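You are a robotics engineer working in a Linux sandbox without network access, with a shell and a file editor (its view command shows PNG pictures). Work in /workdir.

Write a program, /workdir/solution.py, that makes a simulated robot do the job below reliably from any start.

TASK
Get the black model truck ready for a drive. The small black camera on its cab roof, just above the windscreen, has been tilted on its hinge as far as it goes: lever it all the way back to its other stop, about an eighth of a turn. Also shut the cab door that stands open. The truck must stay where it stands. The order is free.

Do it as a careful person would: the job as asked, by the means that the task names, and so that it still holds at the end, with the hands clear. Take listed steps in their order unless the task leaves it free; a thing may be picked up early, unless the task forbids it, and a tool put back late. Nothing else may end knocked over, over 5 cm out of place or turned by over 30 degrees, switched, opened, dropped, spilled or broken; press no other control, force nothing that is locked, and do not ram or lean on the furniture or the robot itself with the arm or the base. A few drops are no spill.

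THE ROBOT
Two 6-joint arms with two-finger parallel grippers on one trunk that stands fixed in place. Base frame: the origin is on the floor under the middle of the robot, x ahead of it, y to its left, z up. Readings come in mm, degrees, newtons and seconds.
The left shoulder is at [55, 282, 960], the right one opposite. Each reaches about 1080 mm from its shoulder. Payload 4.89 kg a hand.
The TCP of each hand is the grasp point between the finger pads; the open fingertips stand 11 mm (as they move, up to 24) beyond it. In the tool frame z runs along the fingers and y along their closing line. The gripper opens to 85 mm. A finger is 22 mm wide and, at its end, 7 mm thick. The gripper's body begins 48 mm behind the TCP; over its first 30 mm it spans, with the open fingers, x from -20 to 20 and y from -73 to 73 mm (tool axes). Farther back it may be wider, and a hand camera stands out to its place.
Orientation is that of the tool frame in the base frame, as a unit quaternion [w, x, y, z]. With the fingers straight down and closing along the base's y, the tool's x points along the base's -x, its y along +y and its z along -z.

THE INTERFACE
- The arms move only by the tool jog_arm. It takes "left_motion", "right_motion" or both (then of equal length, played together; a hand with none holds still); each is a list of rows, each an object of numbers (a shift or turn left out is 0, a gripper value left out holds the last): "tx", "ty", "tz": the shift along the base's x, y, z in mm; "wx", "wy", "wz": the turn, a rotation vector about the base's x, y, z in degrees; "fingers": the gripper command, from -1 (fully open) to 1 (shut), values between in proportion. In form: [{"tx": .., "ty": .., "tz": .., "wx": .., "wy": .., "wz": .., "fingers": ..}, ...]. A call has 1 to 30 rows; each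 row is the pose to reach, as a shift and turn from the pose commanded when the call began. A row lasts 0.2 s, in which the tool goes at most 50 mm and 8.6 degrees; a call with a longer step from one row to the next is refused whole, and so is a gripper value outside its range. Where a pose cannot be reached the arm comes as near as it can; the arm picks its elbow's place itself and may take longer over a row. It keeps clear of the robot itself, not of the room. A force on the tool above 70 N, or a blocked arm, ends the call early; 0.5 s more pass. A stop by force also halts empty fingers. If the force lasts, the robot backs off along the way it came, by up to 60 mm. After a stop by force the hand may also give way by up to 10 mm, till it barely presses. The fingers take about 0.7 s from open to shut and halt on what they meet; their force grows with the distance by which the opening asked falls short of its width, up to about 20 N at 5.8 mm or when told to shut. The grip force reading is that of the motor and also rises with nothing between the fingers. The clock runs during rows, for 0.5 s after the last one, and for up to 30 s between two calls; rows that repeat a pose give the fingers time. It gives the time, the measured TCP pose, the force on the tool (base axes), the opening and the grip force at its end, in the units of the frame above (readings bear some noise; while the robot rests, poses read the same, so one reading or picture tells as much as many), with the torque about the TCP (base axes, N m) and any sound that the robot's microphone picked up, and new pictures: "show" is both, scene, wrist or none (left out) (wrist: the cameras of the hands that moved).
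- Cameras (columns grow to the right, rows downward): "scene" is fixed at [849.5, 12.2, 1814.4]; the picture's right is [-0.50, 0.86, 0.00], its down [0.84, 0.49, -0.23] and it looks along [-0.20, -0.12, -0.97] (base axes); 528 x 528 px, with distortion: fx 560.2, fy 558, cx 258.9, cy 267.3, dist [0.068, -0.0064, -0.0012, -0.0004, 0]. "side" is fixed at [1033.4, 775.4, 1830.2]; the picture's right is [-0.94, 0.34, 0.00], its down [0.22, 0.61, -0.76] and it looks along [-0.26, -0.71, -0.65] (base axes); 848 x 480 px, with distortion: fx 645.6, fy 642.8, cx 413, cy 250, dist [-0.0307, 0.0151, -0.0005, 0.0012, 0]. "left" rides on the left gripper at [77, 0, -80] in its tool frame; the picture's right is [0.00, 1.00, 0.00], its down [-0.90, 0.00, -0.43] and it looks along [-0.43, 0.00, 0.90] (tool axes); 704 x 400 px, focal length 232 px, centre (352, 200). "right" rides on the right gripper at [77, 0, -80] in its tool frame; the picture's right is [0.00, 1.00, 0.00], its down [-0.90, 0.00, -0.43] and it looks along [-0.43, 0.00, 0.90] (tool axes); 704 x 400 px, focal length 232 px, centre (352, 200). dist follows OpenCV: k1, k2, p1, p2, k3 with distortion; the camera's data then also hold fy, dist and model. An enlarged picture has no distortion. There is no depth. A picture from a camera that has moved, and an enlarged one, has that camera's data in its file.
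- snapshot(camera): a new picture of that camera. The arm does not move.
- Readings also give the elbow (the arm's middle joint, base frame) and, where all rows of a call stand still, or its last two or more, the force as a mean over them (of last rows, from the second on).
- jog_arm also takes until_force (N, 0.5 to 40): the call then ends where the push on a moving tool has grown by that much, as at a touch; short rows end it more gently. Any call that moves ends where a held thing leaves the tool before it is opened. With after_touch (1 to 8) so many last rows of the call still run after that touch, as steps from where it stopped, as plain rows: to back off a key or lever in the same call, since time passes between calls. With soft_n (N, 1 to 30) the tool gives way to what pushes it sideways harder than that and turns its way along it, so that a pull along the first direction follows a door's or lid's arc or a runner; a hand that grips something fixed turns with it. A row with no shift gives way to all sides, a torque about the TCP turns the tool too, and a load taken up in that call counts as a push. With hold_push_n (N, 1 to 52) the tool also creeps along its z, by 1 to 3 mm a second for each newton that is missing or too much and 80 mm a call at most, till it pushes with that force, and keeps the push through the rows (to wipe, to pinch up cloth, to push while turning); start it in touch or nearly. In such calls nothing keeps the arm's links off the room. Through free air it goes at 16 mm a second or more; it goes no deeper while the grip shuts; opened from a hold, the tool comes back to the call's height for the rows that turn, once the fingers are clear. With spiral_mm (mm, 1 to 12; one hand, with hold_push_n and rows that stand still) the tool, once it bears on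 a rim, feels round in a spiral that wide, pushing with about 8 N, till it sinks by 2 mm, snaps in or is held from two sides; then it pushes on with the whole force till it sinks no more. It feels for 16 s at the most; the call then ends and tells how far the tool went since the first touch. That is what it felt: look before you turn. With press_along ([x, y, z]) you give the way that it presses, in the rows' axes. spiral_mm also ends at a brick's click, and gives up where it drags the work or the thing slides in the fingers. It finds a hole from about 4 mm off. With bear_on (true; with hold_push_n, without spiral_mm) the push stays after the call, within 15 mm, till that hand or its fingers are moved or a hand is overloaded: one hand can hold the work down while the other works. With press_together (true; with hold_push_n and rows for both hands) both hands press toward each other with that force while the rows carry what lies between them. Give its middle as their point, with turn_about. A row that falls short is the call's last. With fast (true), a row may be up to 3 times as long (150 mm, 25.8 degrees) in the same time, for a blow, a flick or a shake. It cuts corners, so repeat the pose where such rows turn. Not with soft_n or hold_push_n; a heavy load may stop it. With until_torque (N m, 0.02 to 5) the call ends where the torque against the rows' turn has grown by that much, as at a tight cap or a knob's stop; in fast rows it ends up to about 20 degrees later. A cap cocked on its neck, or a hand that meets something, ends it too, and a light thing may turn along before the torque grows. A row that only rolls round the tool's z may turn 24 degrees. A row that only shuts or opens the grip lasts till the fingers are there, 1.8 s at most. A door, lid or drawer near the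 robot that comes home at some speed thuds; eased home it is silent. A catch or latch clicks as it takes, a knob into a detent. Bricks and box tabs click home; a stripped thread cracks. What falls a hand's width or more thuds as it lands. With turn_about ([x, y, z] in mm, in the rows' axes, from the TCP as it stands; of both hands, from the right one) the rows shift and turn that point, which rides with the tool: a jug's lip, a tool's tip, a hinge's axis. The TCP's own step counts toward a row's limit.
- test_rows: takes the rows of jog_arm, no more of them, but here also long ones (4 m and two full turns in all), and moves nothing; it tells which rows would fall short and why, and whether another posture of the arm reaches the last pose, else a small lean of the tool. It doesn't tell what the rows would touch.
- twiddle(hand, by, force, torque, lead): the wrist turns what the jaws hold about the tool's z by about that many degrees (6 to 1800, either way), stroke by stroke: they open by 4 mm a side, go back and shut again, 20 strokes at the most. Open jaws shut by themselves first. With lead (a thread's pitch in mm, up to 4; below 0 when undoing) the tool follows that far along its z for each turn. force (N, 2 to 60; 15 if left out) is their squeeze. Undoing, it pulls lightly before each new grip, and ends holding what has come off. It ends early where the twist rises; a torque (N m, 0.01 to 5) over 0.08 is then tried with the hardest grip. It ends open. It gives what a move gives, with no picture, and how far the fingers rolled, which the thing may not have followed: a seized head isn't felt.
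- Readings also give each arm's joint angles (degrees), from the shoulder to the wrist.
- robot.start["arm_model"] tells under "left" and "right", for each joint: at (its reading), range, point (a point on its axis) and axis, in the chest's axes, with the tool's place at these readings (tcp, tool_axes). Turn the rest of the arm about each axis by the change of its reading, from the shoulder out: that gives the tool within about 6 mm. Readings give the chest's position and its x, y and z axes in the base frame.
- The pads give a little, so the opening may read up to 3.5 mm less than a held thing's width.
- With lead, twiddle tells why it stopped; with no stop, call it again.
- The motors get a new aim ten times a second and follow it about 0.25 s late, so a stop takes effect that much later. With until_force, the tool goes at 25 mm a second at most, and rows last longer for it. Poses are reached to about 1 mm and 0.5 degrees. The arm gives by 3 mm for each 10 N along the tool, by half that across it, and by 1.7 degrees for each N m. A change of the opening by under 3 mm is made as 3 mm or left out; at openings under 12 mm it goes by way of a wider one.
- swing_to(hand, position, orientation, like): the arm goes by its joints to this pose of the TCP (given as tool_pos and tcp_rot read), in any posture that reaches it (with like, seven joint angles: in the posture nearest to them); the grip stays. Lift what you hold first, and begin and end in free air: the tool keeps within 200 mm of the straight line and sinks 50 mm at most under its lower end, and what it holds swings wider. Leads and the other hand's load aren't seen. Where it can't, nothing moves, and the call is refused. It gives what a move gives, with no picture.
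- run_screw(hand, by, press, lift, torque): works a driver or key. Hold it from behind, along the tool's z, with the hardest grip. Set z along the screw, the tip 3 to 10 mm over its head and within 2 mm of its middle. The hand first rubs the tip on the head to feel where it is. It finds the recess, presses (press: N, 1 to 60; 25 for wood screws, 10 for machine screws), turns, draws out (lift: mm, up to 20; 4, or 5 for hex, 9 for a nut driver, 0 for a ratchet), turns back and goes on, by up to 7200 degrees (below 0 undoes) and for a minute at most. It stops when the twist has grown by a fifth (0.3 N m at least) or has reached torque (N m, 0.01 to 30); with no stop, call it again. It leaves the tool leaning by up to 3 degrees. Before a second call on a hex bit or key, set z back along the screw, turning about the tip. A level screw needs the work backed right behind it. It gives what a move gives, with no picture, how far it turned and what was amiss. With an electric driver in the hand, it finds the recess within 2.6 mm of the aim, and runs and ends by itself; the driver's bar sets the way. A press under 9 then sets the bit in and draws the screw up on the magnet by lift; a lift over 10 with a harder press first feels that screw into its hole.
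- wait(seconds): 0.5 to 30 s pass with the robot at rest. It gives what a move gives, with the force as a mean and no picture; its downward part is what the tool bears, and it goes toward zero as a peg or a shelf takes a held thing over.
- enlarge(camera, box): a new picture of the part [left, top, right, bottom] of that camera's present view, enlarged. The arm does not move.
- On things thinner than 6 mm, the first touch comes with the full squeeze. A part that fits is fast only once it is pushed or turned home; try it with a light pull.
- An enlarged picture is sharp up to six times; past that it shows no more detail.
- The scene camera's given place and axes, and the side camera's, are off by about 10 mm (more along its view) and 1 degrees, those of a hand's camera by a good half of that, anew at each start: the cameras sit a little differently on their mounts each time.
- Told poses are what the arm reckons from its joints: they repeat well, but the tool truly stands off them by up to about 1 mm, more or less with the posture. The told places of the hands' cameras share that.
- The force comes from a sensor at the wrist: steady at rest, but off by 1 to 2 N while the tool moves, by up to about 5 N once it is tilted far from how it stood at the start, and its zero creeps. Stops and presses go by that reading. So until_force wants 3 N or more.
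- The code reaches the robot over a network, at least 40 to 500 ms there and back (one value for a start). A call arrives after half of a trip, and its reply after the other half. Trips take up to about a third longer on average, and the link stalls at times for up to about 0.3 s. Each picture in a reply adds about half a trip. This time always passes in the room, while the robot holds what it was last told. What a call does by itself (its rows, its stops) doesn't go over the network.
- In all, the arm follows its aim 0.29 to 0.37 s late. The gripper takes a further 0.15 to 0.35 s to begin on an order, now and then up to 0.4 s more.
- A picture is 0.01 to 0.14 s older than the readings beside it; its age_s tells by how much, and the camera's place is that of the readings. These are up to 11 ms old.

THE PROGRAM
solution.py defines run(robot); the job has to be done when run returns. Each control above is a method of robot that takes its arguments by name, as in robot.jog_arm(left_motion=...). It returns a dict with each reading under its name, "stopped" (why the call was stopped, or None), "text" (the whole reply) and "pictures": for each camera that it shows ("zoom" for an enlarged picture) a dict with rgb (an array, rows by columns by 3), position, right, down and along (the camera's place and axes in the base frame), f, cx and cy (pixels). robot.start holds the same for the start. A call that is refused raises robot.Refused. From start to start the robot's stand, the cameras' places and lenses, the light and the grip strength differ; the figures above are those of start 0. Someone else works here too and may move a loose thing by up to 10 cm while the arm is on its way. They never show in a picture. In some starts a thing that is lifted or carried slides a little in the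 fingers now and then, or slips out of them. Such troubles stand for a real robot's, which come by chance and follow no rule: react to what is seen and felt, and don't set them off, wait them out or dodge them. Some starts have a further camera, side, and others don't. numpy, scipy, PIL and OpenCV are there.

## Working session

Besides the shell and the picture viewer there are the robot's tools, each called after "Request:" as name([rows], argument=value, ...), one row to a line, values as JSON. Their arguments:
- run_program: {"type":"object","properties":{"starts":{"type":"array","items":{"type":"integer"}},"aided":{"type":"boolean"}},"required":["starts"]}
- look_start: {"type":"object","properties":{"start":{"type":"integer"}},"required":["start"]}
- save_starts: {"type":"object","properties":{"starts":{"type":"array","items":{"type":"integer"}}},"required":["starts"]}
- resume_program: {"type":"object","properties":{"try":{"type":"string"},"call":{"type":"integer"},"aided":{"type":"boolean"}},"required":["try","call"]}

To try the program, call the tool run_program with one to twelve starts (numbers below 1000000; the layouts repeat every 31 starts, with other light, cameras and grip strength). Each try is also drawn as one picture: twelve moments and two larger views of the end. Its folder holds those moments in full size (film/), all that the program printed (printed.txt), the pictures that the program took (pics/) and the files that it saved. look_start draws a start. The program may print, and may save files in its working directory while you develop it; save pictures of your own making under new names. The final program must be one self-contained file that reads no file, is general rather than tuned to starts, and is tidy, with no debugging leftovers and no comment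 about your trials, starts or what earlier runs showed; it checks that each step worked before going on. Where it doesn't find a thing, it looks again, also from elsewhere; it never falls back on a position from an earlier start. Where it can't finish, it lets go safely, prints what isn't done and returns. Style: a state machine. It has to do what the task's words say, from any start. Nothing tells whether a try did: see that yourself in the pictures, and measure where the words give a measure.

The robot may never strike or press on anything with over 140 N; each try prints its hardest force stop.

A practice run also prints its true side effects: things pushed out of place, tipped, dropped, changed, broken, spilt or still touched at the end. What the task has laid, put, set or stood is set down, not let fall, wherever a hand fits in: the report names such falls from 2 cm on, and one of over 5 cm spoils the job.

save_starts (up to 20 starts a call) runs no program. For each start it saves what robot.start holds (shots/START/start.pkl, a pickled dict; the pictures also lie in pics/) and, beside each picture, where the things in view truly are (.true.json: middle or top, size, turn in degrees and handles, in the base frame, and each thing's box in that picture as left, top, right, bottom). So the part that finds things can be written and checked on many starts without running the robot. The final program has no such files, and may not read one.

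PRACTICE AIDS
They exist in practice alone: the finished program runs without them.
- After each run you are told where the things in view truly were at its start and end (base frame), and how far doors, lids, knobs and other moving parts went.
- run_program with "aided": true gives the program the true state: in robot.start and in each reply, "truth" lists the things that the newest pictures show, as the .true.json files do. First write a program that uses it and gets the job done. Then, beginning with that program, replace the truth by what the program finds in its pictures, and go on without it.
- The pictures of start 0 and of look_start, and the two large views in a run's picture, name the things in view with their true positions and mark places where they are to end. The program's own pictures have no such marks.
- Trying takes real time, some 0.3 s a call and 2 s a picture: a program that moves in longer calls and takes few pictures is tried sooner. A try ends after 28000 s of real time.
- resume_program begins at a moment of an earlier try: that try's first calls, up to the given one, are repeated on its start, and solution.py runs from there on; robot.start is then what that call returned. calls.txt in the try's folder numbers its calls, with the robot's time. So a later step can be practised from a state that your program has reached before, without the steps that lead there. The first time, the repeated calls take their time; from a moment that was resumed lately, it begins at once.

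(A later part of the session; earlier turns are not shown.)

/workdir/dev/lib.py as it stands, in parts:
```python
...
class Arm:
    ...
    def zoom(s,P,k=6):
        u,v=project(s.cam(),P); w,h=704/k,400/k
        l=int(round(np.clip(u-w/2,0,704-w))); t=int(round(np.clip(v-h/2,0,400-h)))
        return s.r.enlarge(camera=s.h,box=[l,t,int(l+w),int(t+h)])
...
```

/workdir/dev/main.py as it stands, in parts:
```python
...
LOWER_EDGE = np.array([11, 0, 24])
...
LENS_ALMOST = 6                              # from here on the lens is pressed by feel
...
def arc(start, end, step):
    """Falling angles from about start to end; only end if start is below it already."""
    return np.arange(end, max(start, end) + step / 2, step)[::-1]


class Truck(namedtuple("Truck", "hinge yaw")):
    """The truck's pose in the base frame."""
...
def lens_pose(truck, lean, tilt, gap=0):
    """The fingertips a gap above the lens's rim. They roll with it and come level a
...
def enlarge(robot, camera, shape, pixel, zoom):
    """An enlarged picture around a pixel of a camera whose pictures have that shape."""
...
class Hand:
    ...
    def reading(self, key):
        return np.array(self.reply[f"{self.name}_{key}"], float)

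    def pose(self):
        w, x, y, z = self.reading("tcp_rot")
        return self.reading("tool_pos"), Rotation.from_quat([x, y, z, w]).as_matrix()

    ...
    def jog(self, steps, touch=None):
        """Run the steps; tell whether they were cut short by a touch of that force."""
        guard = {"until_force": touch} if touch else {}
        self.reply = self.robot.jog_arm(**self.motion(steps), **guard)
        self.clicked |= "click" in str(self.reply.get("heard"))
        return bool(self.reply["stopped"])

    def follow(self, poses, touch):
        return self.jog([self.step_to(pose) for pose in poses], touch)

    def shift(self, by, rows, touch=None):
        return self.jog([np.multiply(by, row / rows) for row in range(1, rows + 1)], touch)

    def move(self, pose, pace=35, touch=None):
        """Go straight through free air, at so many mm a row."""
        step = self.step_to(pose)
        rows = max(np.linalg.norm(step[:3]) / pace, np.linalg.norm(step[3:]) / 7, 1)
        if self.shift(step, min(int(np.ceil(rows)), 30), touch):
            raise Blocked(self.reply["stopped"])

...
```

```bash
cd /workdir && sed -n 338,362p dev/main.py; for r in runs/015_start10 runs/015_start4 runs/015_start7 runs/016_start1 runs/016_start4 runs/016_start10 runs/016_start13; do echo $r; cat $r/printed.txt; done
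```

```text
    return angle if score > 0.55 else None


def lens_tilt(picture, mount, truck):
    """The roof camera's tilt, from its outline against what lies behind; None if not seen."""
    view = View(picture, mount)
    frame, corner = draw(view, truck, [([prism(oblong(-7, 15, -6, 15), 0, -0.1, 0.1)], 1)], 0)
    level = smoothed(picture).mean(axis=2)
    behind = np.percentile(cut(level, corner, frame.shape), 80)
    dark = np.clip((0.9 - level / behind) / 0.25, 0, 1).astype(np.float32)
    tries = []
    for tilt in np.arange(-6, FULL_TILT + 8, 0.5):
        outline, low = draw(view, truck, [(roof_camera(tilt) + CHEEKS + [BLOCK], 1)], margin=0)
        score, _ = match(dark, cut(outline, corner - low, frame.shape), corner, slack=3)
        tries.append((score, tilt))
    score, tilt = max(tries)
    return tilt if score > 0.8 else None


def enlarge(robot, camera, shape, pixel, zoom):
    """An enlarged picture around a pixel of a camera whose pictures have that shape."""
    whole = np.array([shape[1], shape[0]])
    size = np.round(whole / max(zoom, 1))
    corner = np.round(np.clip(pixel - size / 2, 0, whole - size))
    box = [int(value) for value in (*corner, *(corner + size))]
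runs/015_start10
FAULT find_off door_off
   search scene True
find None None [0.86] [-77.2, 68.6, 2.2, 10.0] door None 50.0 tilt 48 48.0
locate 15.4 left [0.89] [1.0, -0.6, -1.2, -0.5] door None 50.0 tilt 48 48.0
check_door 17.6 left [] [1.0, -0.6, -1.2, -0.5] door 49.0 50.0 tilt 48 48.0
      stopped in row 10 (left hand): the force on the to click [[-1.0, -0.1, 0.1]]
shut_door 31.1 left [] [30.0, 22.4, -1.2, -0.5] door 49.0 0.0 tilt 48 48.0
locate 36.9 left [0.88] [1.1, -0.0, -0.7, -1.0] door 49.0 0.0 tilt 48 48.0
check_door 39.0 left [] [1.1, -0.0, -0.7, -1.0] door -0.5 0.0 tilt 48 48.0
check_lens 41.3 left [] [1.1, -0.1, -1.1, -1.0] door -0.5 0.0 tilt 48.5 48.0
      stopped in row 9 (left hand): the force on the too None [[-0.5, -0.1, 1.3]]
lever_lens 56.9 left [] [1.1, 0.9, -1.1, -1.0] door -0.5 0.0 tilt 48.5 -0.0
check_lens 58.1 left [] [1.1, -0.7, -0.7, -1.0] door -0.5 0.0 tilt -1.0 -0.0
Done: the cab door is shut and the roof camera is at its stop.
runs/015_start4
FAULT survey
find None None [] None door None 50.0 tilt 48 48.0
   search left True
survey 7.2 None [0.87] [-14.7, 11.4, 1.3, 0.0] door None 50.0 tilt 48 48.0
locate 20.1 left [0.9] [1.6, 0.3, -1.3, -0.5] door None 50.0 tilt 48 48.0
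check_door 21.9 left [] [1.6, 0.3, -1.3, -0.5] door 49.0 50.0 tilt 48 48.0
       click [[-0.2, 0.2, 0.9]]
shut_door 39.1 left [] [1.6, 0.3, -1.3, -0.5] door 49.0 0.0 tilt 48 48.0
locate 44.3 left [0.89] [1.4, 0.2, -1.3, -0.5] door 49.0 0.0 tilt 48 48.0
check_door 46.9 left [] [1.4, 0.2, -1.3, -0.5] door 0.5 0.0 tilt 48 48.0
check_lens 49.5 left [] [1.5, 0.2, -1.0, -0.5] door 0.5 0.0 tilt 48.0 48.0
      stopped in row 8 (left hand): the force on the too None [[-0.3, 0.3, 2.3]]
lever_lens 64.2 left [] [1.5, 2.2, -1.0, -0.5] door 0.5 0.0 tilt 48.0 -0.0
check_lens 65.2 left [] [1.5, 0.1, -0.7, -0.5] door 0.5 0.0 tilt -0.5 -0.0
Done: the cab door is shut and the roof camera is at its stop.
runs/015_start7
FAULT side lens_short
   search side True
find None None [0.76] [1.3, 7.6, 19.4, 0.0] door None 50.0 tilt 48 48.0
locate 19.9 left [0.89] [1.9, -0.8, -0.9, -0.5] door None 50.0 tilt 48 48.0
check_door 22.4 left [] [1.9, -0.8, -0.9, -0.5] door 49.0 50.0 tilt 48 48.0
       click [[-0.6, -0.1, -2.1]]
shut_door 41.6 left [] [1.9, -0.8, -0.9, -0.5] door 49.0 0.0 tilt 48 48.0
locate 48.1 left [0.9] [0.9, -1.0, -0.9, -0.5] door 49.0 0.0 tilt 48 48.0
check_door 51.4 left [] [0.9, -1.0, -0.9, -0.5] door 0.0 0.0 tilt 48 48.0
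check_lens 54.5 left [] [0.9, -1.0, -0.6, -0.5] door 0.0 0.0 tilt 48.0 48.0
lever_lens 67.4 left [] [0.9, 0.0, -0.6, -0.5] door 0.0 0.0 tilt 48.0 14.5
check_lens 69.6 left [] [0.9, -0.3, -0.4, -0.5] door 0.0 0.0 tilt 14.0 14.5
lever_lens 80.8 left [] [0.9, -0.3, -0.4, -0.5] door 0.0 0.0 tilt 14.0 2.6
check_lens 82.1 left [] [0.9, -0.2, -0.6, -0.5] door 0.0 0.0 tilt 1.5 2.6
Done: the cab door is shut and the roof camera is at its stop.
runs/016_start1
       click [[2.3, 0.6, 5.4]]
y 41.0 check_lens 50.0 left [] [2.1, 0.0, 0.6, -1.0] door 0.0 0.0 tilt 47.5 48.0
      stopped in row 9 (left hand): the force on the too None [[3.3, 0.2, 6.8]]
y 38.3 check_lens 68.0 left [] [2.0, -0.7, 0.7, -1.0] door 0.0 0.0 tilt -1.5 -0.0
Done: the cab door is shut and the roof camera is at its stop.
runs/016_start4
       click [[-0.4, 0.4, 0.6]]
y 40.8 check_lens 46.6 left [] [1.1, -0.2, 0.0, -0.5] door 0.0 0.0 tilt 48.0 48.0
      stopped in row 10 (left hand): the force on the to None [[-0.2, 0.6, 2.3]]
y 39.6 check_lens 62.6 left [] [1.0, 0.6, -0.7, -0.5] door 0.0 0.0 tilt 0.0 -0.0
Done: the cab door is shut and the roof camera is at its stop.
runs/016_start10
       click [[-1.3, -0.1, -0.3]]
y 40.6 check_lens 47.8 left [] [0.7, -0.4, -0.6, -0.5] door -0.5 0.0 tilt 47.5 48.0
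y 34.7 check_lens 65.9 left [] [0.3, -0.3, -0.7, -0.5] door -0.5 0.0 tilt 6.0 7.4
      stopped in row 9 (left hand): the force on the too None [[-0.7, 0.5, 0.7]]
y 32.6 check_lens 79.8 left [] [0.2, -0.4, -0.7, -0.5] door -0.5 0.0 tilt -1.0 -0.0
Done: the cab door is shut and the roof camera is at its stop.
runs/016_start13
       click [[-0.6, 0.6, 0.0]]
y 41.1 check_lens 46.4 left [] [0.1, 0.1, -0.1, -0.5] door 0.0 0.0 tilt 48.5 48.0
      stopped in row 10 (left hand): the force on the to None [[0.1, 0.5, 1.3]]
y 39.2 check_lens 63.2 left [] [0.1, 0.2, -0.6, -0.5] door 0.0 0.0 tilt -0.5 -0.0
Done: the cab door is shut and the roof camera is at its stop.
```

```bash
cd /workdir && cat > dev/exp1.py <<'EOF'

# ---- EXPERIMENT
class _P:
    def __init__(s,r):
        s.r=r; s.Refused=r.Refused
        a=r.wait(seconds=0.5); b=r.snapshot(camera='left'); c=r.snapshot(camera='right')
        s.start=dict(a,pictures={**b['pictures'],**c['pictures']})
    def __getattr__(s,n): return getattr(s.r,n)
def _cam(robot,name='scene'):
    rep=robot.snapshot(camera=name)
    for t in rep.get('truth') or []:
        if t['name']=='truck camera': return t
def run(robot):
    p=_P(robot); hand=Hand(p,'left')
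    c=_cam(robot,'left'); print(c)
    truck=Truck(np.array(c['pivot'],float)+[1.7,-0.5,-0.3],-0.5); tilt=48.5
    above, axes = lens_pose(truck, hand.lean, tilt, gap=14)
    hand.move((above + [0, 0, 12], axes), pace=10, touch=8)
    hand.move(lens_pose(truck, hand.lean, tilt, gap=3), pace=3, touch=4)
    def note(tag):
        rep=robot.enlarge(camera='left',box=[308,240,396,320])
        t=[t for t in rep.get('truth') or [] if t['name']=='truck camera']
        pos,ax=hand.pose(); e=(pos+ax@LOWER_EDGE-np.array(c['pivot']))
        print(tag,np.round(e,1),hand.reading('contact_force'),t and (t[0]['pivot'],t[0]['now']))
    note('above')
    angles=arc(tilt, LENS_ALMOST, 2.5)
    for k in range(0,len(angles),3):
        hand.follow([lens_pose(truck, hand.lean, a) for a in angles[k:k+3]],touch=5); note(angles[k:k+3][-1])
    for k in range(5):
        s=hand.shift([0,0,-1.2],rows=3,touch=3); note('press')
        if s: break
    hand.shift([0, 0, 3], rows=6); note('up')
    hand.shift([0, 0, 20], rows=3)
EOF
cat dev/main.py dev/exp1.py > solution.py
```

```text
(no output)
```

Request:
resume_program(try="016_start7", call=36, aided=true)

```text
start 7: the program ran to its end; ended at 82 s after 28 calls; force stops 0; side effects: none; picture: runs/017_start7/film.png
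truly, at the start (base frame, mm): truck camera middle [1001.0, 42.0, 938.0], turned to 48.0 degrees (shut 0.0, open 48.0); cab door middle [909.0, 54.0, 862.0], turned to 50.0 degrees (shut 0.0, open 65.0)
truly, at the end (base frame, mm): truck camera middle [1001.0, 43.0, 936.0], turned to -0.0 degrees (shut 0.0, open 48.0); cab door middle [941.0, 42.0, 862.0], turned to 0.0 degrees (shut 0.0, open 65.0); video aerial middle [1017.0, -2.0, 961.0], turned to 0.0 degrees (shut -50.0, open 50.0); cooling fan middle [1000.0, -3.0, 946.0], turned to 0.0 degrees (shut 0.0, open 360.0); video lead middle [999.0, -40.0, 935.0], turned to 0.2 degrees (shut -50.0, open 50.0); video loom middle [987.0, -51.0, 898.0], turned to -0.0 degrees (shut -25.0, open 25.0); model truck middle [992.0, -12.0, 867.0], turned -90.0 degrees; cab door middle [1061.0, 42.0, 862.0], turned to 0.0 degrees (shut 0.0, open 65.0); jumper wires middle [1053.0, -67.0, 894.0], turned to -0.2 degrees (shut -50.0, open 50.0); motor lead middle [947.0, -65.0, 863.0], turned to -0.0 degrees (shut 0.0, open 60.0); battery socket middle [971.0, -93.0, 869.0], turned to 0.0 degrees (shut -25.0, open 0.0); receiver wires middle [1061.0, -103.0, 878.0], turned to -0.2 degrees (shut -30.0, open 30.0); front wheel middle [931.0, 122.0, 796.0], turned to -0.5 degrees (shut 0.0, open 360.0); front wheel middle [1070.0, 122.0, 796.0], turned to -0.5 degrees (shut 0.0, open 360.0); looped wires middle [1080.0, -124.0, 894.0], turned to -0.4 degrees (shut -50.0, open 50.0); radio aerial middle [923.0, -127.0, 857.0], turned to 1.4 degrees (shut -45.0, open 3.0)
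truly, parts that move: truck camera turns from 0 (shut) to 48 (open) degrees: 48 at the start, -0 to 48 on the way, -0 at the end; cab door turns from 0 (shut) to 65 (open) degrees: 50 at the start, 50 to 50 on the way, 50 at the end; cab door turns from 0 (shut) to 65 (open) degrees: 50 at the start, 0 to 50 on the way, 0 at the end; video aerial turns from -50 (shut) to 50 (open) degrees: 0 at the start, 0 to 0 on the way, 0 at the end; cooling fan turns from 0 (shut) to 360 (open) degrees: 0 at the start, 0 to 0 on the way, 0 at the end; video lead turns from -50 (shut) to 50 (open) degrees: 0 at the start, 0 to 0.2 on the way, 0.2 at the end; video loom turns from -25 (shut) to 25 (open) degrees: -0 at the start, -0 to -0 on the way, -0 at the end; motor lead turns from 0 (shut) to 60 (open) degrees: -0 at the start, -0 to -0 on the way, -0 at the end
{'name': 'truck camera', 'centre': [1001.0, 42.0, 938.0], 'handles': [[1001.0, 46.0, 942.0]], 'moves': 'turns', 'axis': [1.0, 0.0, 0.0], 'pivot': [1001.0, 41.0, 935.0], 'now': 48.0, 'shut_open': [0.0, 48.0]}
above [ 1.6  1.  14. ] [-0.8 -0.4 -1.2] ([1001.0, 41.0, 935.0], 48.0)
43.5 [ 1.1  4.2 12.7] [-0.7 -0.5 -1.6] ([1001.0, 41.0, 935.0], 44.5)
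36.0 [ 0.9  5.4 10.9] [-0.1 -0.5 -1.1] ([1001.0, 41.0, 935.0], 31.9)
28.5 [1.  6.3 9.7] [-0.1 -0.8 -1.7] ([1001.0, 41.0, 935.0], 25.8)
21.0 [0.8 9.3 9.8] [-0.3 -0.3 -1.6] ([1001.0, 41.0, 935.0], 17.5)
13.5 [1.8 9.  7.7] [-0.3  0.  -1.3] ([1001.0, 41.0, 935.0], 12.0)
6.0 [ 0.6 10.1  7. ] [-1.6  0.1 -1.5] ([1001.0, 40.0, 935.0], 5.7)
press [ 0.8 10.5  5.9] [-0.9  0.3 -0.8] ([1001.0, 40.0, 935.0], 0.8)
press [ 0.8 10.4  5.7] [-0.4  0.1  1.2] ([1001.0, 40.0, 935.0], -0.0)
press [ 0.7 10.4  5.7] [-0.2  0.3 -0.6] ([1001.0, 40.0, 935.0], -0.0)
up [ 0.6 10.3  8.9] [-1.  -0.3 -1.7] ([1001.0, 40.0, 935.0], -0.0)
```

```bash
cd /workdir && ls runs/017_start7/pics | tail -30; python3 - <<'EOF'
import cv2,glob,numpy as np
fs=sorted(glob.glob('runs/017_start7/pics/*zoom.png'))[-11:]
ims=[cv2.resize(cv2.imread(f),(400,364)) for f in fs]
ims=[np.clip(255*(i/255.)**0.55,0,255).astype(np.uint8) for i in ims]
while len(ims)%4: ims.append(np.zeros_like(ims[0]))
cv2.imwrite('m1.png',np.vstack([np.hstack(ims[i:i+4]) for i in range(0,len(ims),4)]))
EOF
```

```text
046_zoom.json
046_zoom.png
048_left.json
048_left.png
049_right.json
049_right.png
050_left.json
050_left.png
054_zoom.json
054_zoom.png
056_zoom.json
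056_zoom.png
059_zoom.json
059_zoom.png
061_zoom.json
061_zoom.png
063_zoom.json
063_zoom.png
066_zoom.json
066_zoom.png
068_zoom.json
068_zoom.png
070_zoom.json
070_zoom.png
073_zoom.json
073_zoom.png
075_zoom.json
075_zoom.png
077_zoom.json
077_zoom.png
```

View /workdir/m1.png

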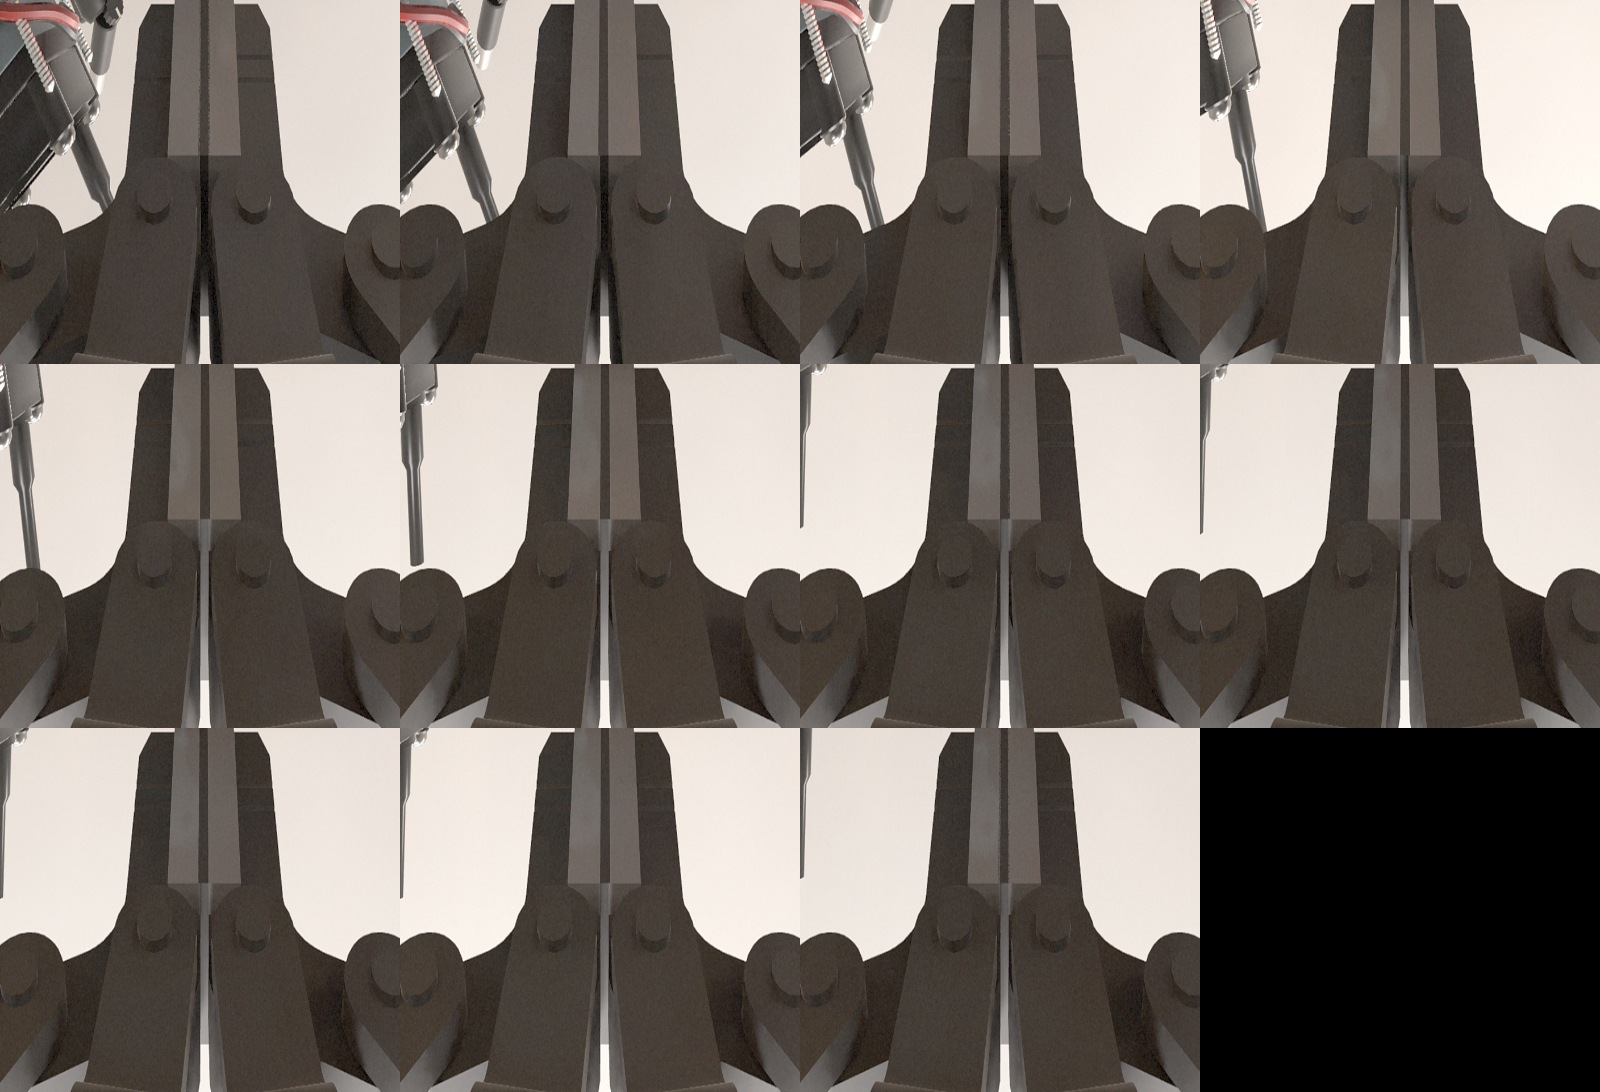

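```bash
cd /workdir && python3 - <<'EOF'
s=open('dev/exp1.py').read()
s=s.replace("box=[308,240,396,320]","box=[302,195,402,275]")
s=s.replace("range(0,len(angles),3)","range(0,len(angles),30)").replace("k:k+3]","k:k+30]")
s=s.replace("""    for k in range(5):
        s=hand.shift([0,0,-1.2],rows=3,touch=3); note('press')
        if s: break
""","""    print(hand.shift([0,0,-5.6],rows=14,touch=3)); note('press')
""").replace("; print(c)","")
open('dev/exp1.py','w').write(s)
EOF
cat dev/main.py dev/exp1.py > solution.py
cat > dev/zm.py <<'EOF'
import cv2,glob,numpy as np,sys
n=int(sys.argv[1]); ims=[]
for r in sys.argv[2:]:
    fs=sorted(glob.glob(f'runs/{r}/pics/*zoom.png'))[-n:]
    row=[cv2.resize(cv2.imread(f),(450,360)) for f in fs]
    ims.append(np.hstack([np.clip(255*(i/255.)**0.55,0,255).astype(np.uint8) for i in row]))
cv2.imwrite('m1.png',np.vstack(ims))
EOF
```

```text
(no output)
```

Request:
resume_program(try="016_start7", call=36, aided=true)

```text
start 7: the program ran to its end; ended at 72 s after 14 calls; force stops 0; side effects: none; picture: runs/018_start7/film.png
truly, at the start (base frame, mm): truck camera middle [1001.0, 42.0, 938.0], turned to 48.0 degrees (shut 0.0, open 48.0); cab door middle [909.0, 54.0, 862.0], turned to 50.0 degrees (shut 0.0, open 65.0)
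truly, at the end (base frame, mm): truck camera middle [1001.0, 42.0, 936.0], turned to -0.0 degrees (shut 0.0, open 48.0); cab door middle [941.0, 41.0, 862.0], turned to 0.0 degrees (shut 0.0, open 65.0); video aerial middle [1017.0, -3.0, 961.0], turned to 0.0 degrees (shut -50.0, open 50.0); cooling fan middle [1000.0, -4.0, 946.0], turned to 0.0 degrees (shut 0.0, open 360.0); video lead middle [999.0, -41.0, 935.0], turned to 0.2 degrees (shut -50.0, open 50.0); model truck middle [992.0, -13.0, 867.0], turned -90.0 degrees; video loom middle [987.0, -52.0, 898.0], turned to -0.0 degrees (shut -25.0, open 25.0); cab door middle [1061.0, 41.0, 862.0], turned to 0.0 degrees (shut 0.0, open 65.0); jumper wires middle [1053.0, -68.0, 895.0], turned to -0.2 degrees (shut -50.0, open 50.0); motor lead middle [947.0, -66.0, 863.0], turned to -0.0 degrees (shut 0.0, open 60.0); battery socket middle [971.0, -95.0, 869.0], turned to 0.0 degrees (shut -25.0, open 0.0); receiver wires middle [1061.0, -104.0, 878.0], turned to -0.2 degrees (shut -30.0, open 30.0); front wheel middle [931.0, 121.0, 796.0], turned to -2.5 degrees (shut 0.0, open 360.0); front wheel middle [1070.0, 121.0, 796.0], turned to -2.5 degrees (shut 0.0, open 360.0); looped wires middle [1079.0, -126.0, 894.0], turned to -0.3 degrees (shut -50.0, open 50.0); radio aerial middle [923.0, -128.0, 858.0], turned to 1.2 degrees (shut -45.0, open 3.0)
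truly, parts that move: truck camera turns from 0 (shut) to 48 (open) degrees: 48 at the start, -0 to 48 on the way, -0 at the end; cab door turns from 0 (shut) to 65 (open) degrees: 50 at the start, 50 to 50 on the way, 50 at the end; cab door turns from 0 (shut) to 65 (open) degrees: 0 at the start, 0 to 0 on the way, 0 at the end; cooling fan turns from 0 (shut) to 360 (open) degrees: -0 at the start, -0 to -0 on the way, 0 at the end; video aerial turns from -50 (shut) to 50 (open) degrees: 0 at the start, 0 to 0 on the way, 0 at the end; video lead turns from -50 (shut) to 50 (open) degrees: 0.1 at the start, 0.1 to 0.2 on the way, 0.2 at the end; video loom turns from -25 (shut) to 25 (open) degrees: -0 at the start, -0 to -0 on the way, -0 at the end; motor lead turns from 0 (shut) to 60 (open) degrees: -0 at the start, -0 to -0 on the way, -0 at the end
above [ 1.6  1.  14. ] [-0.8 -0.4 -1.2] ([1001.0, 41.0, 935.0], 48.0)
6.0 [ 0.5 10.8  7. ] [-0.5 -0.2 -1.5] ([1001.0, 39.0, 935.0], 5.1)
True
press [ 1.6 10.8  5.9] [-0.1 -0.5 -0.4] ([1001.0, 39.0, 935.0], -0.0)
up [ 1.3 10.8  8.7] [-0.3 -0.2 -2.1] ([1001.0, 39.0, 935.0], -0.0)
```

```bash
cd /workdir && python3 dev/zm.py 4 018_start7
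```

```text
(no output)
```

View /workdir/m1.png

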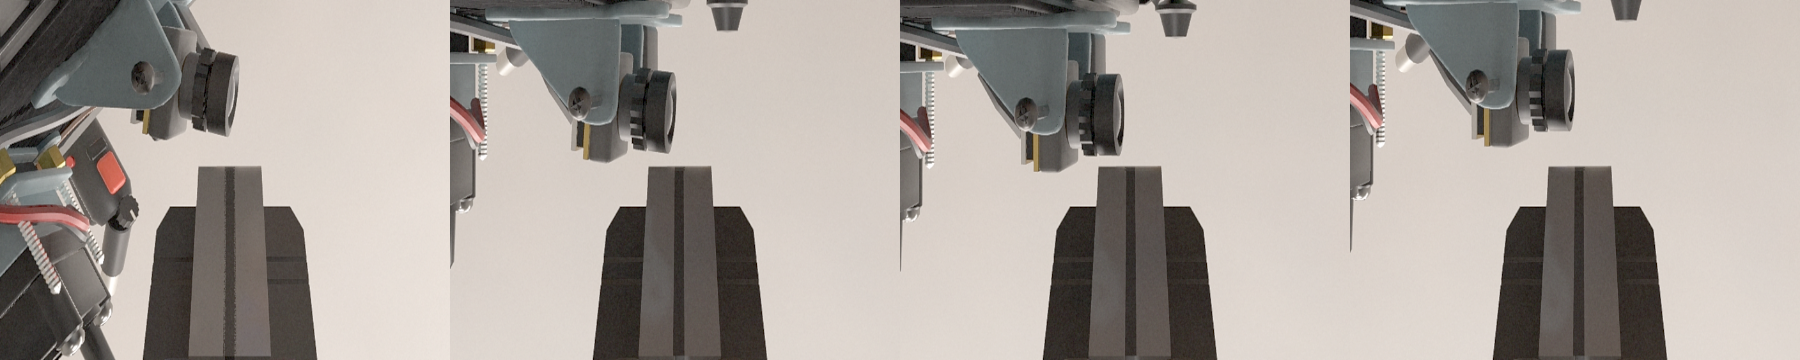

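```bash
cd /workdir && cat > dev/exp2.py <<'EOF'

# ---- EXPERIMENT
class _P:
    def __init__(s,r):
        s.r=r; s.Refused=r.Refused
        a=r.wait(seconds=0.5); b=r.snapshot(camera='left'); c=r.snapshot(camera='right')
        s.start=dict(a,pictures={**b['pictures'],**c['pictures']})
    def __getattr__(s,n): return getattr(s.r,n)
def run(robot):
    p=_P(robot); hand=Hand(p,'left')
    truck=Truck(np.array([1001,41,935+40.]),-0.5); tilt=48.5
    hand.move(lens_pose(truck, hand.lean, tilt, gap=14), pace=10)
    hand.reply=robot.wait(seconds=1)
    cmd=hand.pose()
    def edge(pose): return pose[0]+pose[1]@LOWER_EDGE
    def go(poses,**k):
        nonlocal cmd
        steps=[np.concatenate([q[0]-cmd[0],Rotation.from_matrix(q[1]@cmd[1].T).as_rotvec(degrees=True)]) for q in poses]
        hand.jog(steps,**k); cmd=poses[-1]
        e=edge(hand.pose())-edge(cmd)
        hand.reply=robot.wait(seconds=0.7); e2=edge(hand.pose())-edge(cmd)
        print(np.round(e,1),np.round(e2,1))
    go([lens_pose(truck, hand.lean, tilt, gap=g) for g in (11,8,5,3)],touch=4)
    angles=arc(tilt, LENS_ALMOST, 2.5)
    for k in range(0,len(angles),2):
        go([lens_pose(truck, hand.lean, a) for a in angles[k:k+2]],touch=5)
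    print('again')
    for rep in range(2):
        go([lens_pose(truck, hand.lean, a,gap=8) for a in angles[::-3]]+[lens_pose(truck, hand.lean, tilt,gap=8)])
        go([lens_pose(truck, hand.lean, tilt, gap=g) for g in (5,3)],touch=4)
        go([lens_pose(truck, hand.lean, a) for a in angles],touch=5)
    print(hand.reply['left_joint angles'])
EOF
cat dev/main.py dev/exp2.py > solution.py
```

```text
(no output)
```

Request:
resume_program(try="016_start7", call=36)

```text
start 7: the program ran to its end; ended at 114 s after 37 calls; force stops 0; side effects: none; picture: runs/019_start7/film.png
truly, at the start (base frame, mm): truck camera middle [1001.0, 42.0, 938.0], turned to 48.0 degrees (shut 0.0, open 48.0); cab door middle [909.0, 54.0, 862.0], turned to 50.0 degrees (shut 0.0, open 65.0)
truly, at the end (base frame, mm): truck camera middle [1001.0, 42.0, 938.0], turned to 48.0 degrees (shut 0.0, open 48.0); cab door middle [941.0, 42.0, 862.0], turned to 0.0 degrees (shut 0.0, open 65.0); video aerial middle [1017.0, -2.0, 961.0], turned to 0.0 degrees (shut -50.0, open 50.0); cooling fan middle [1000.0, -3.0, 946.0], turned to -0.0 degrees (shut 0.0, open 360.0); video lead middle [999.0, -39.0, 935.0], turned to 0.1 degrees (shut -50.0, open 50.0); video loom middle [987.0, -51.0, 898.0], turned to -0.0 degrees (shut -25.0, open 25.0); model truck middle [992.0, -11.0, 867.0], turned -90.0 degrees; cab door middle [1061.0, 42.0, 862.0], turned to 0.0 degrees (shut 0.0, open 65.0); jumper wires middle [1053.0, -67.0, 895.0], turned to -0.1 degrees (shut -50.0, open 50.0); motor lead middle [947.0, -65.0, 863.0], turned to -0.0 degrees (shut 0.0, open 60.0); battery socket middle [971.0, -93.0, 869.0], turned to 0.0 degrees (shut -25.0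, open 0.0); receiver wires middle [1061.0, -103.0, 878.0], turned to -0.1 degrees (shut -30.0, open 30.0); front wheel middle [932.0, 122.0, 796.0], turned to 0.0 degrees (shut 0.0, open 360.0); looped wires middle [1079.0, -124.0, 895.0], turned to -0.1 degrees (shut -50.0, open 50.0); front wheel middle [1071.0, 122.0, 796.0], turned to 0.0 degrees (shut 0.0, open 360.0); radio aerial middle [923.0, -127.0, 859.0], turned to 0.8 degrees (shut -45.0, open 3.0)
truly, parts that move: truck camera turns from 0 (shut) to 48 (open) degrees: 48 at the start, 48 to 48 on the way, 48 at the end; cab door turns from 0 (shut) to 65 (open) degrees: 50 at the start, 50 to 50 on the way, 50 at the end; cab door turns from 0 (shut) to 65 (open) degrees: 0 at the start, 0 to 0 on the way, 0 at the end; cooling fan turns from 0 (shut) to 360 (open) degrees: -0 at the start, -0 to -0 on the way, -0 at the end; video aerial turns from -50 (shut) to 50 (open) degrees: 0 at the start, 0 to 0 on the way, 0 at the end; video lead turns from -50 (shut) to 50 (open) degrees: 0.1 at the start, 0.1 to 0.1 on the way, 0.1 at the end; video loom turns from -25 (shut) to 25 (open) degrees: -0 at the start, -0 to -0 on the way, -0 at the end; motor lead turns from 0 (shut) to 60 (open) degrees: -0 at the start, -0 to -0 on the way, -0 at the end
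[ 0.6  0.7 -0.5] [ 0.6  0.5 -0.4]
[ 0.3  0.6 -0.4] [ 0.3  0.6 -0.1]
[-0.2  0.2 -0.1] [-0.2  0.4 -0.2]
[-0.2  0.6 -0.9] [-0.3  0.2 -0.7]
[-0.2 -0.1 -0.5] [-0.1  0.2 -0.4]
[-0.2  0.4 -0. ] [-0.1  0.3 -0.3]
[-0.1 -0.2  0. ] [ 0.3  0.2 -0.3]
[-0.1  0.  -0.6] [-0.   0.  -0.5]
[-0.3  0.6 -0.3] [-0.3  0.4 -0.4]
[ 0.1 -0.  -1.1] [ 0.2  0.2 -0.9]
again
[ 0.1  0.1 -1.8] [ 0.2  0.2 -1.6]
[-0.4 -0.  -0.9] [-0.4 -0.  -0.9]
[-0.1  0.2  0.1] [0.1 0.2 0. ]
[ 0.2 -0.1 -0. ] [ 0.3 -0.1 -0.2]
[ 0.1  0.3 -0.5] [-0.   0.2 -0.6]
[-0.1  0.6 -0.5] [-0.   0.3 -0.4]
[14.7, 59.3, 0.0, 53.8, 175.9, 93.8, 1.9]
```

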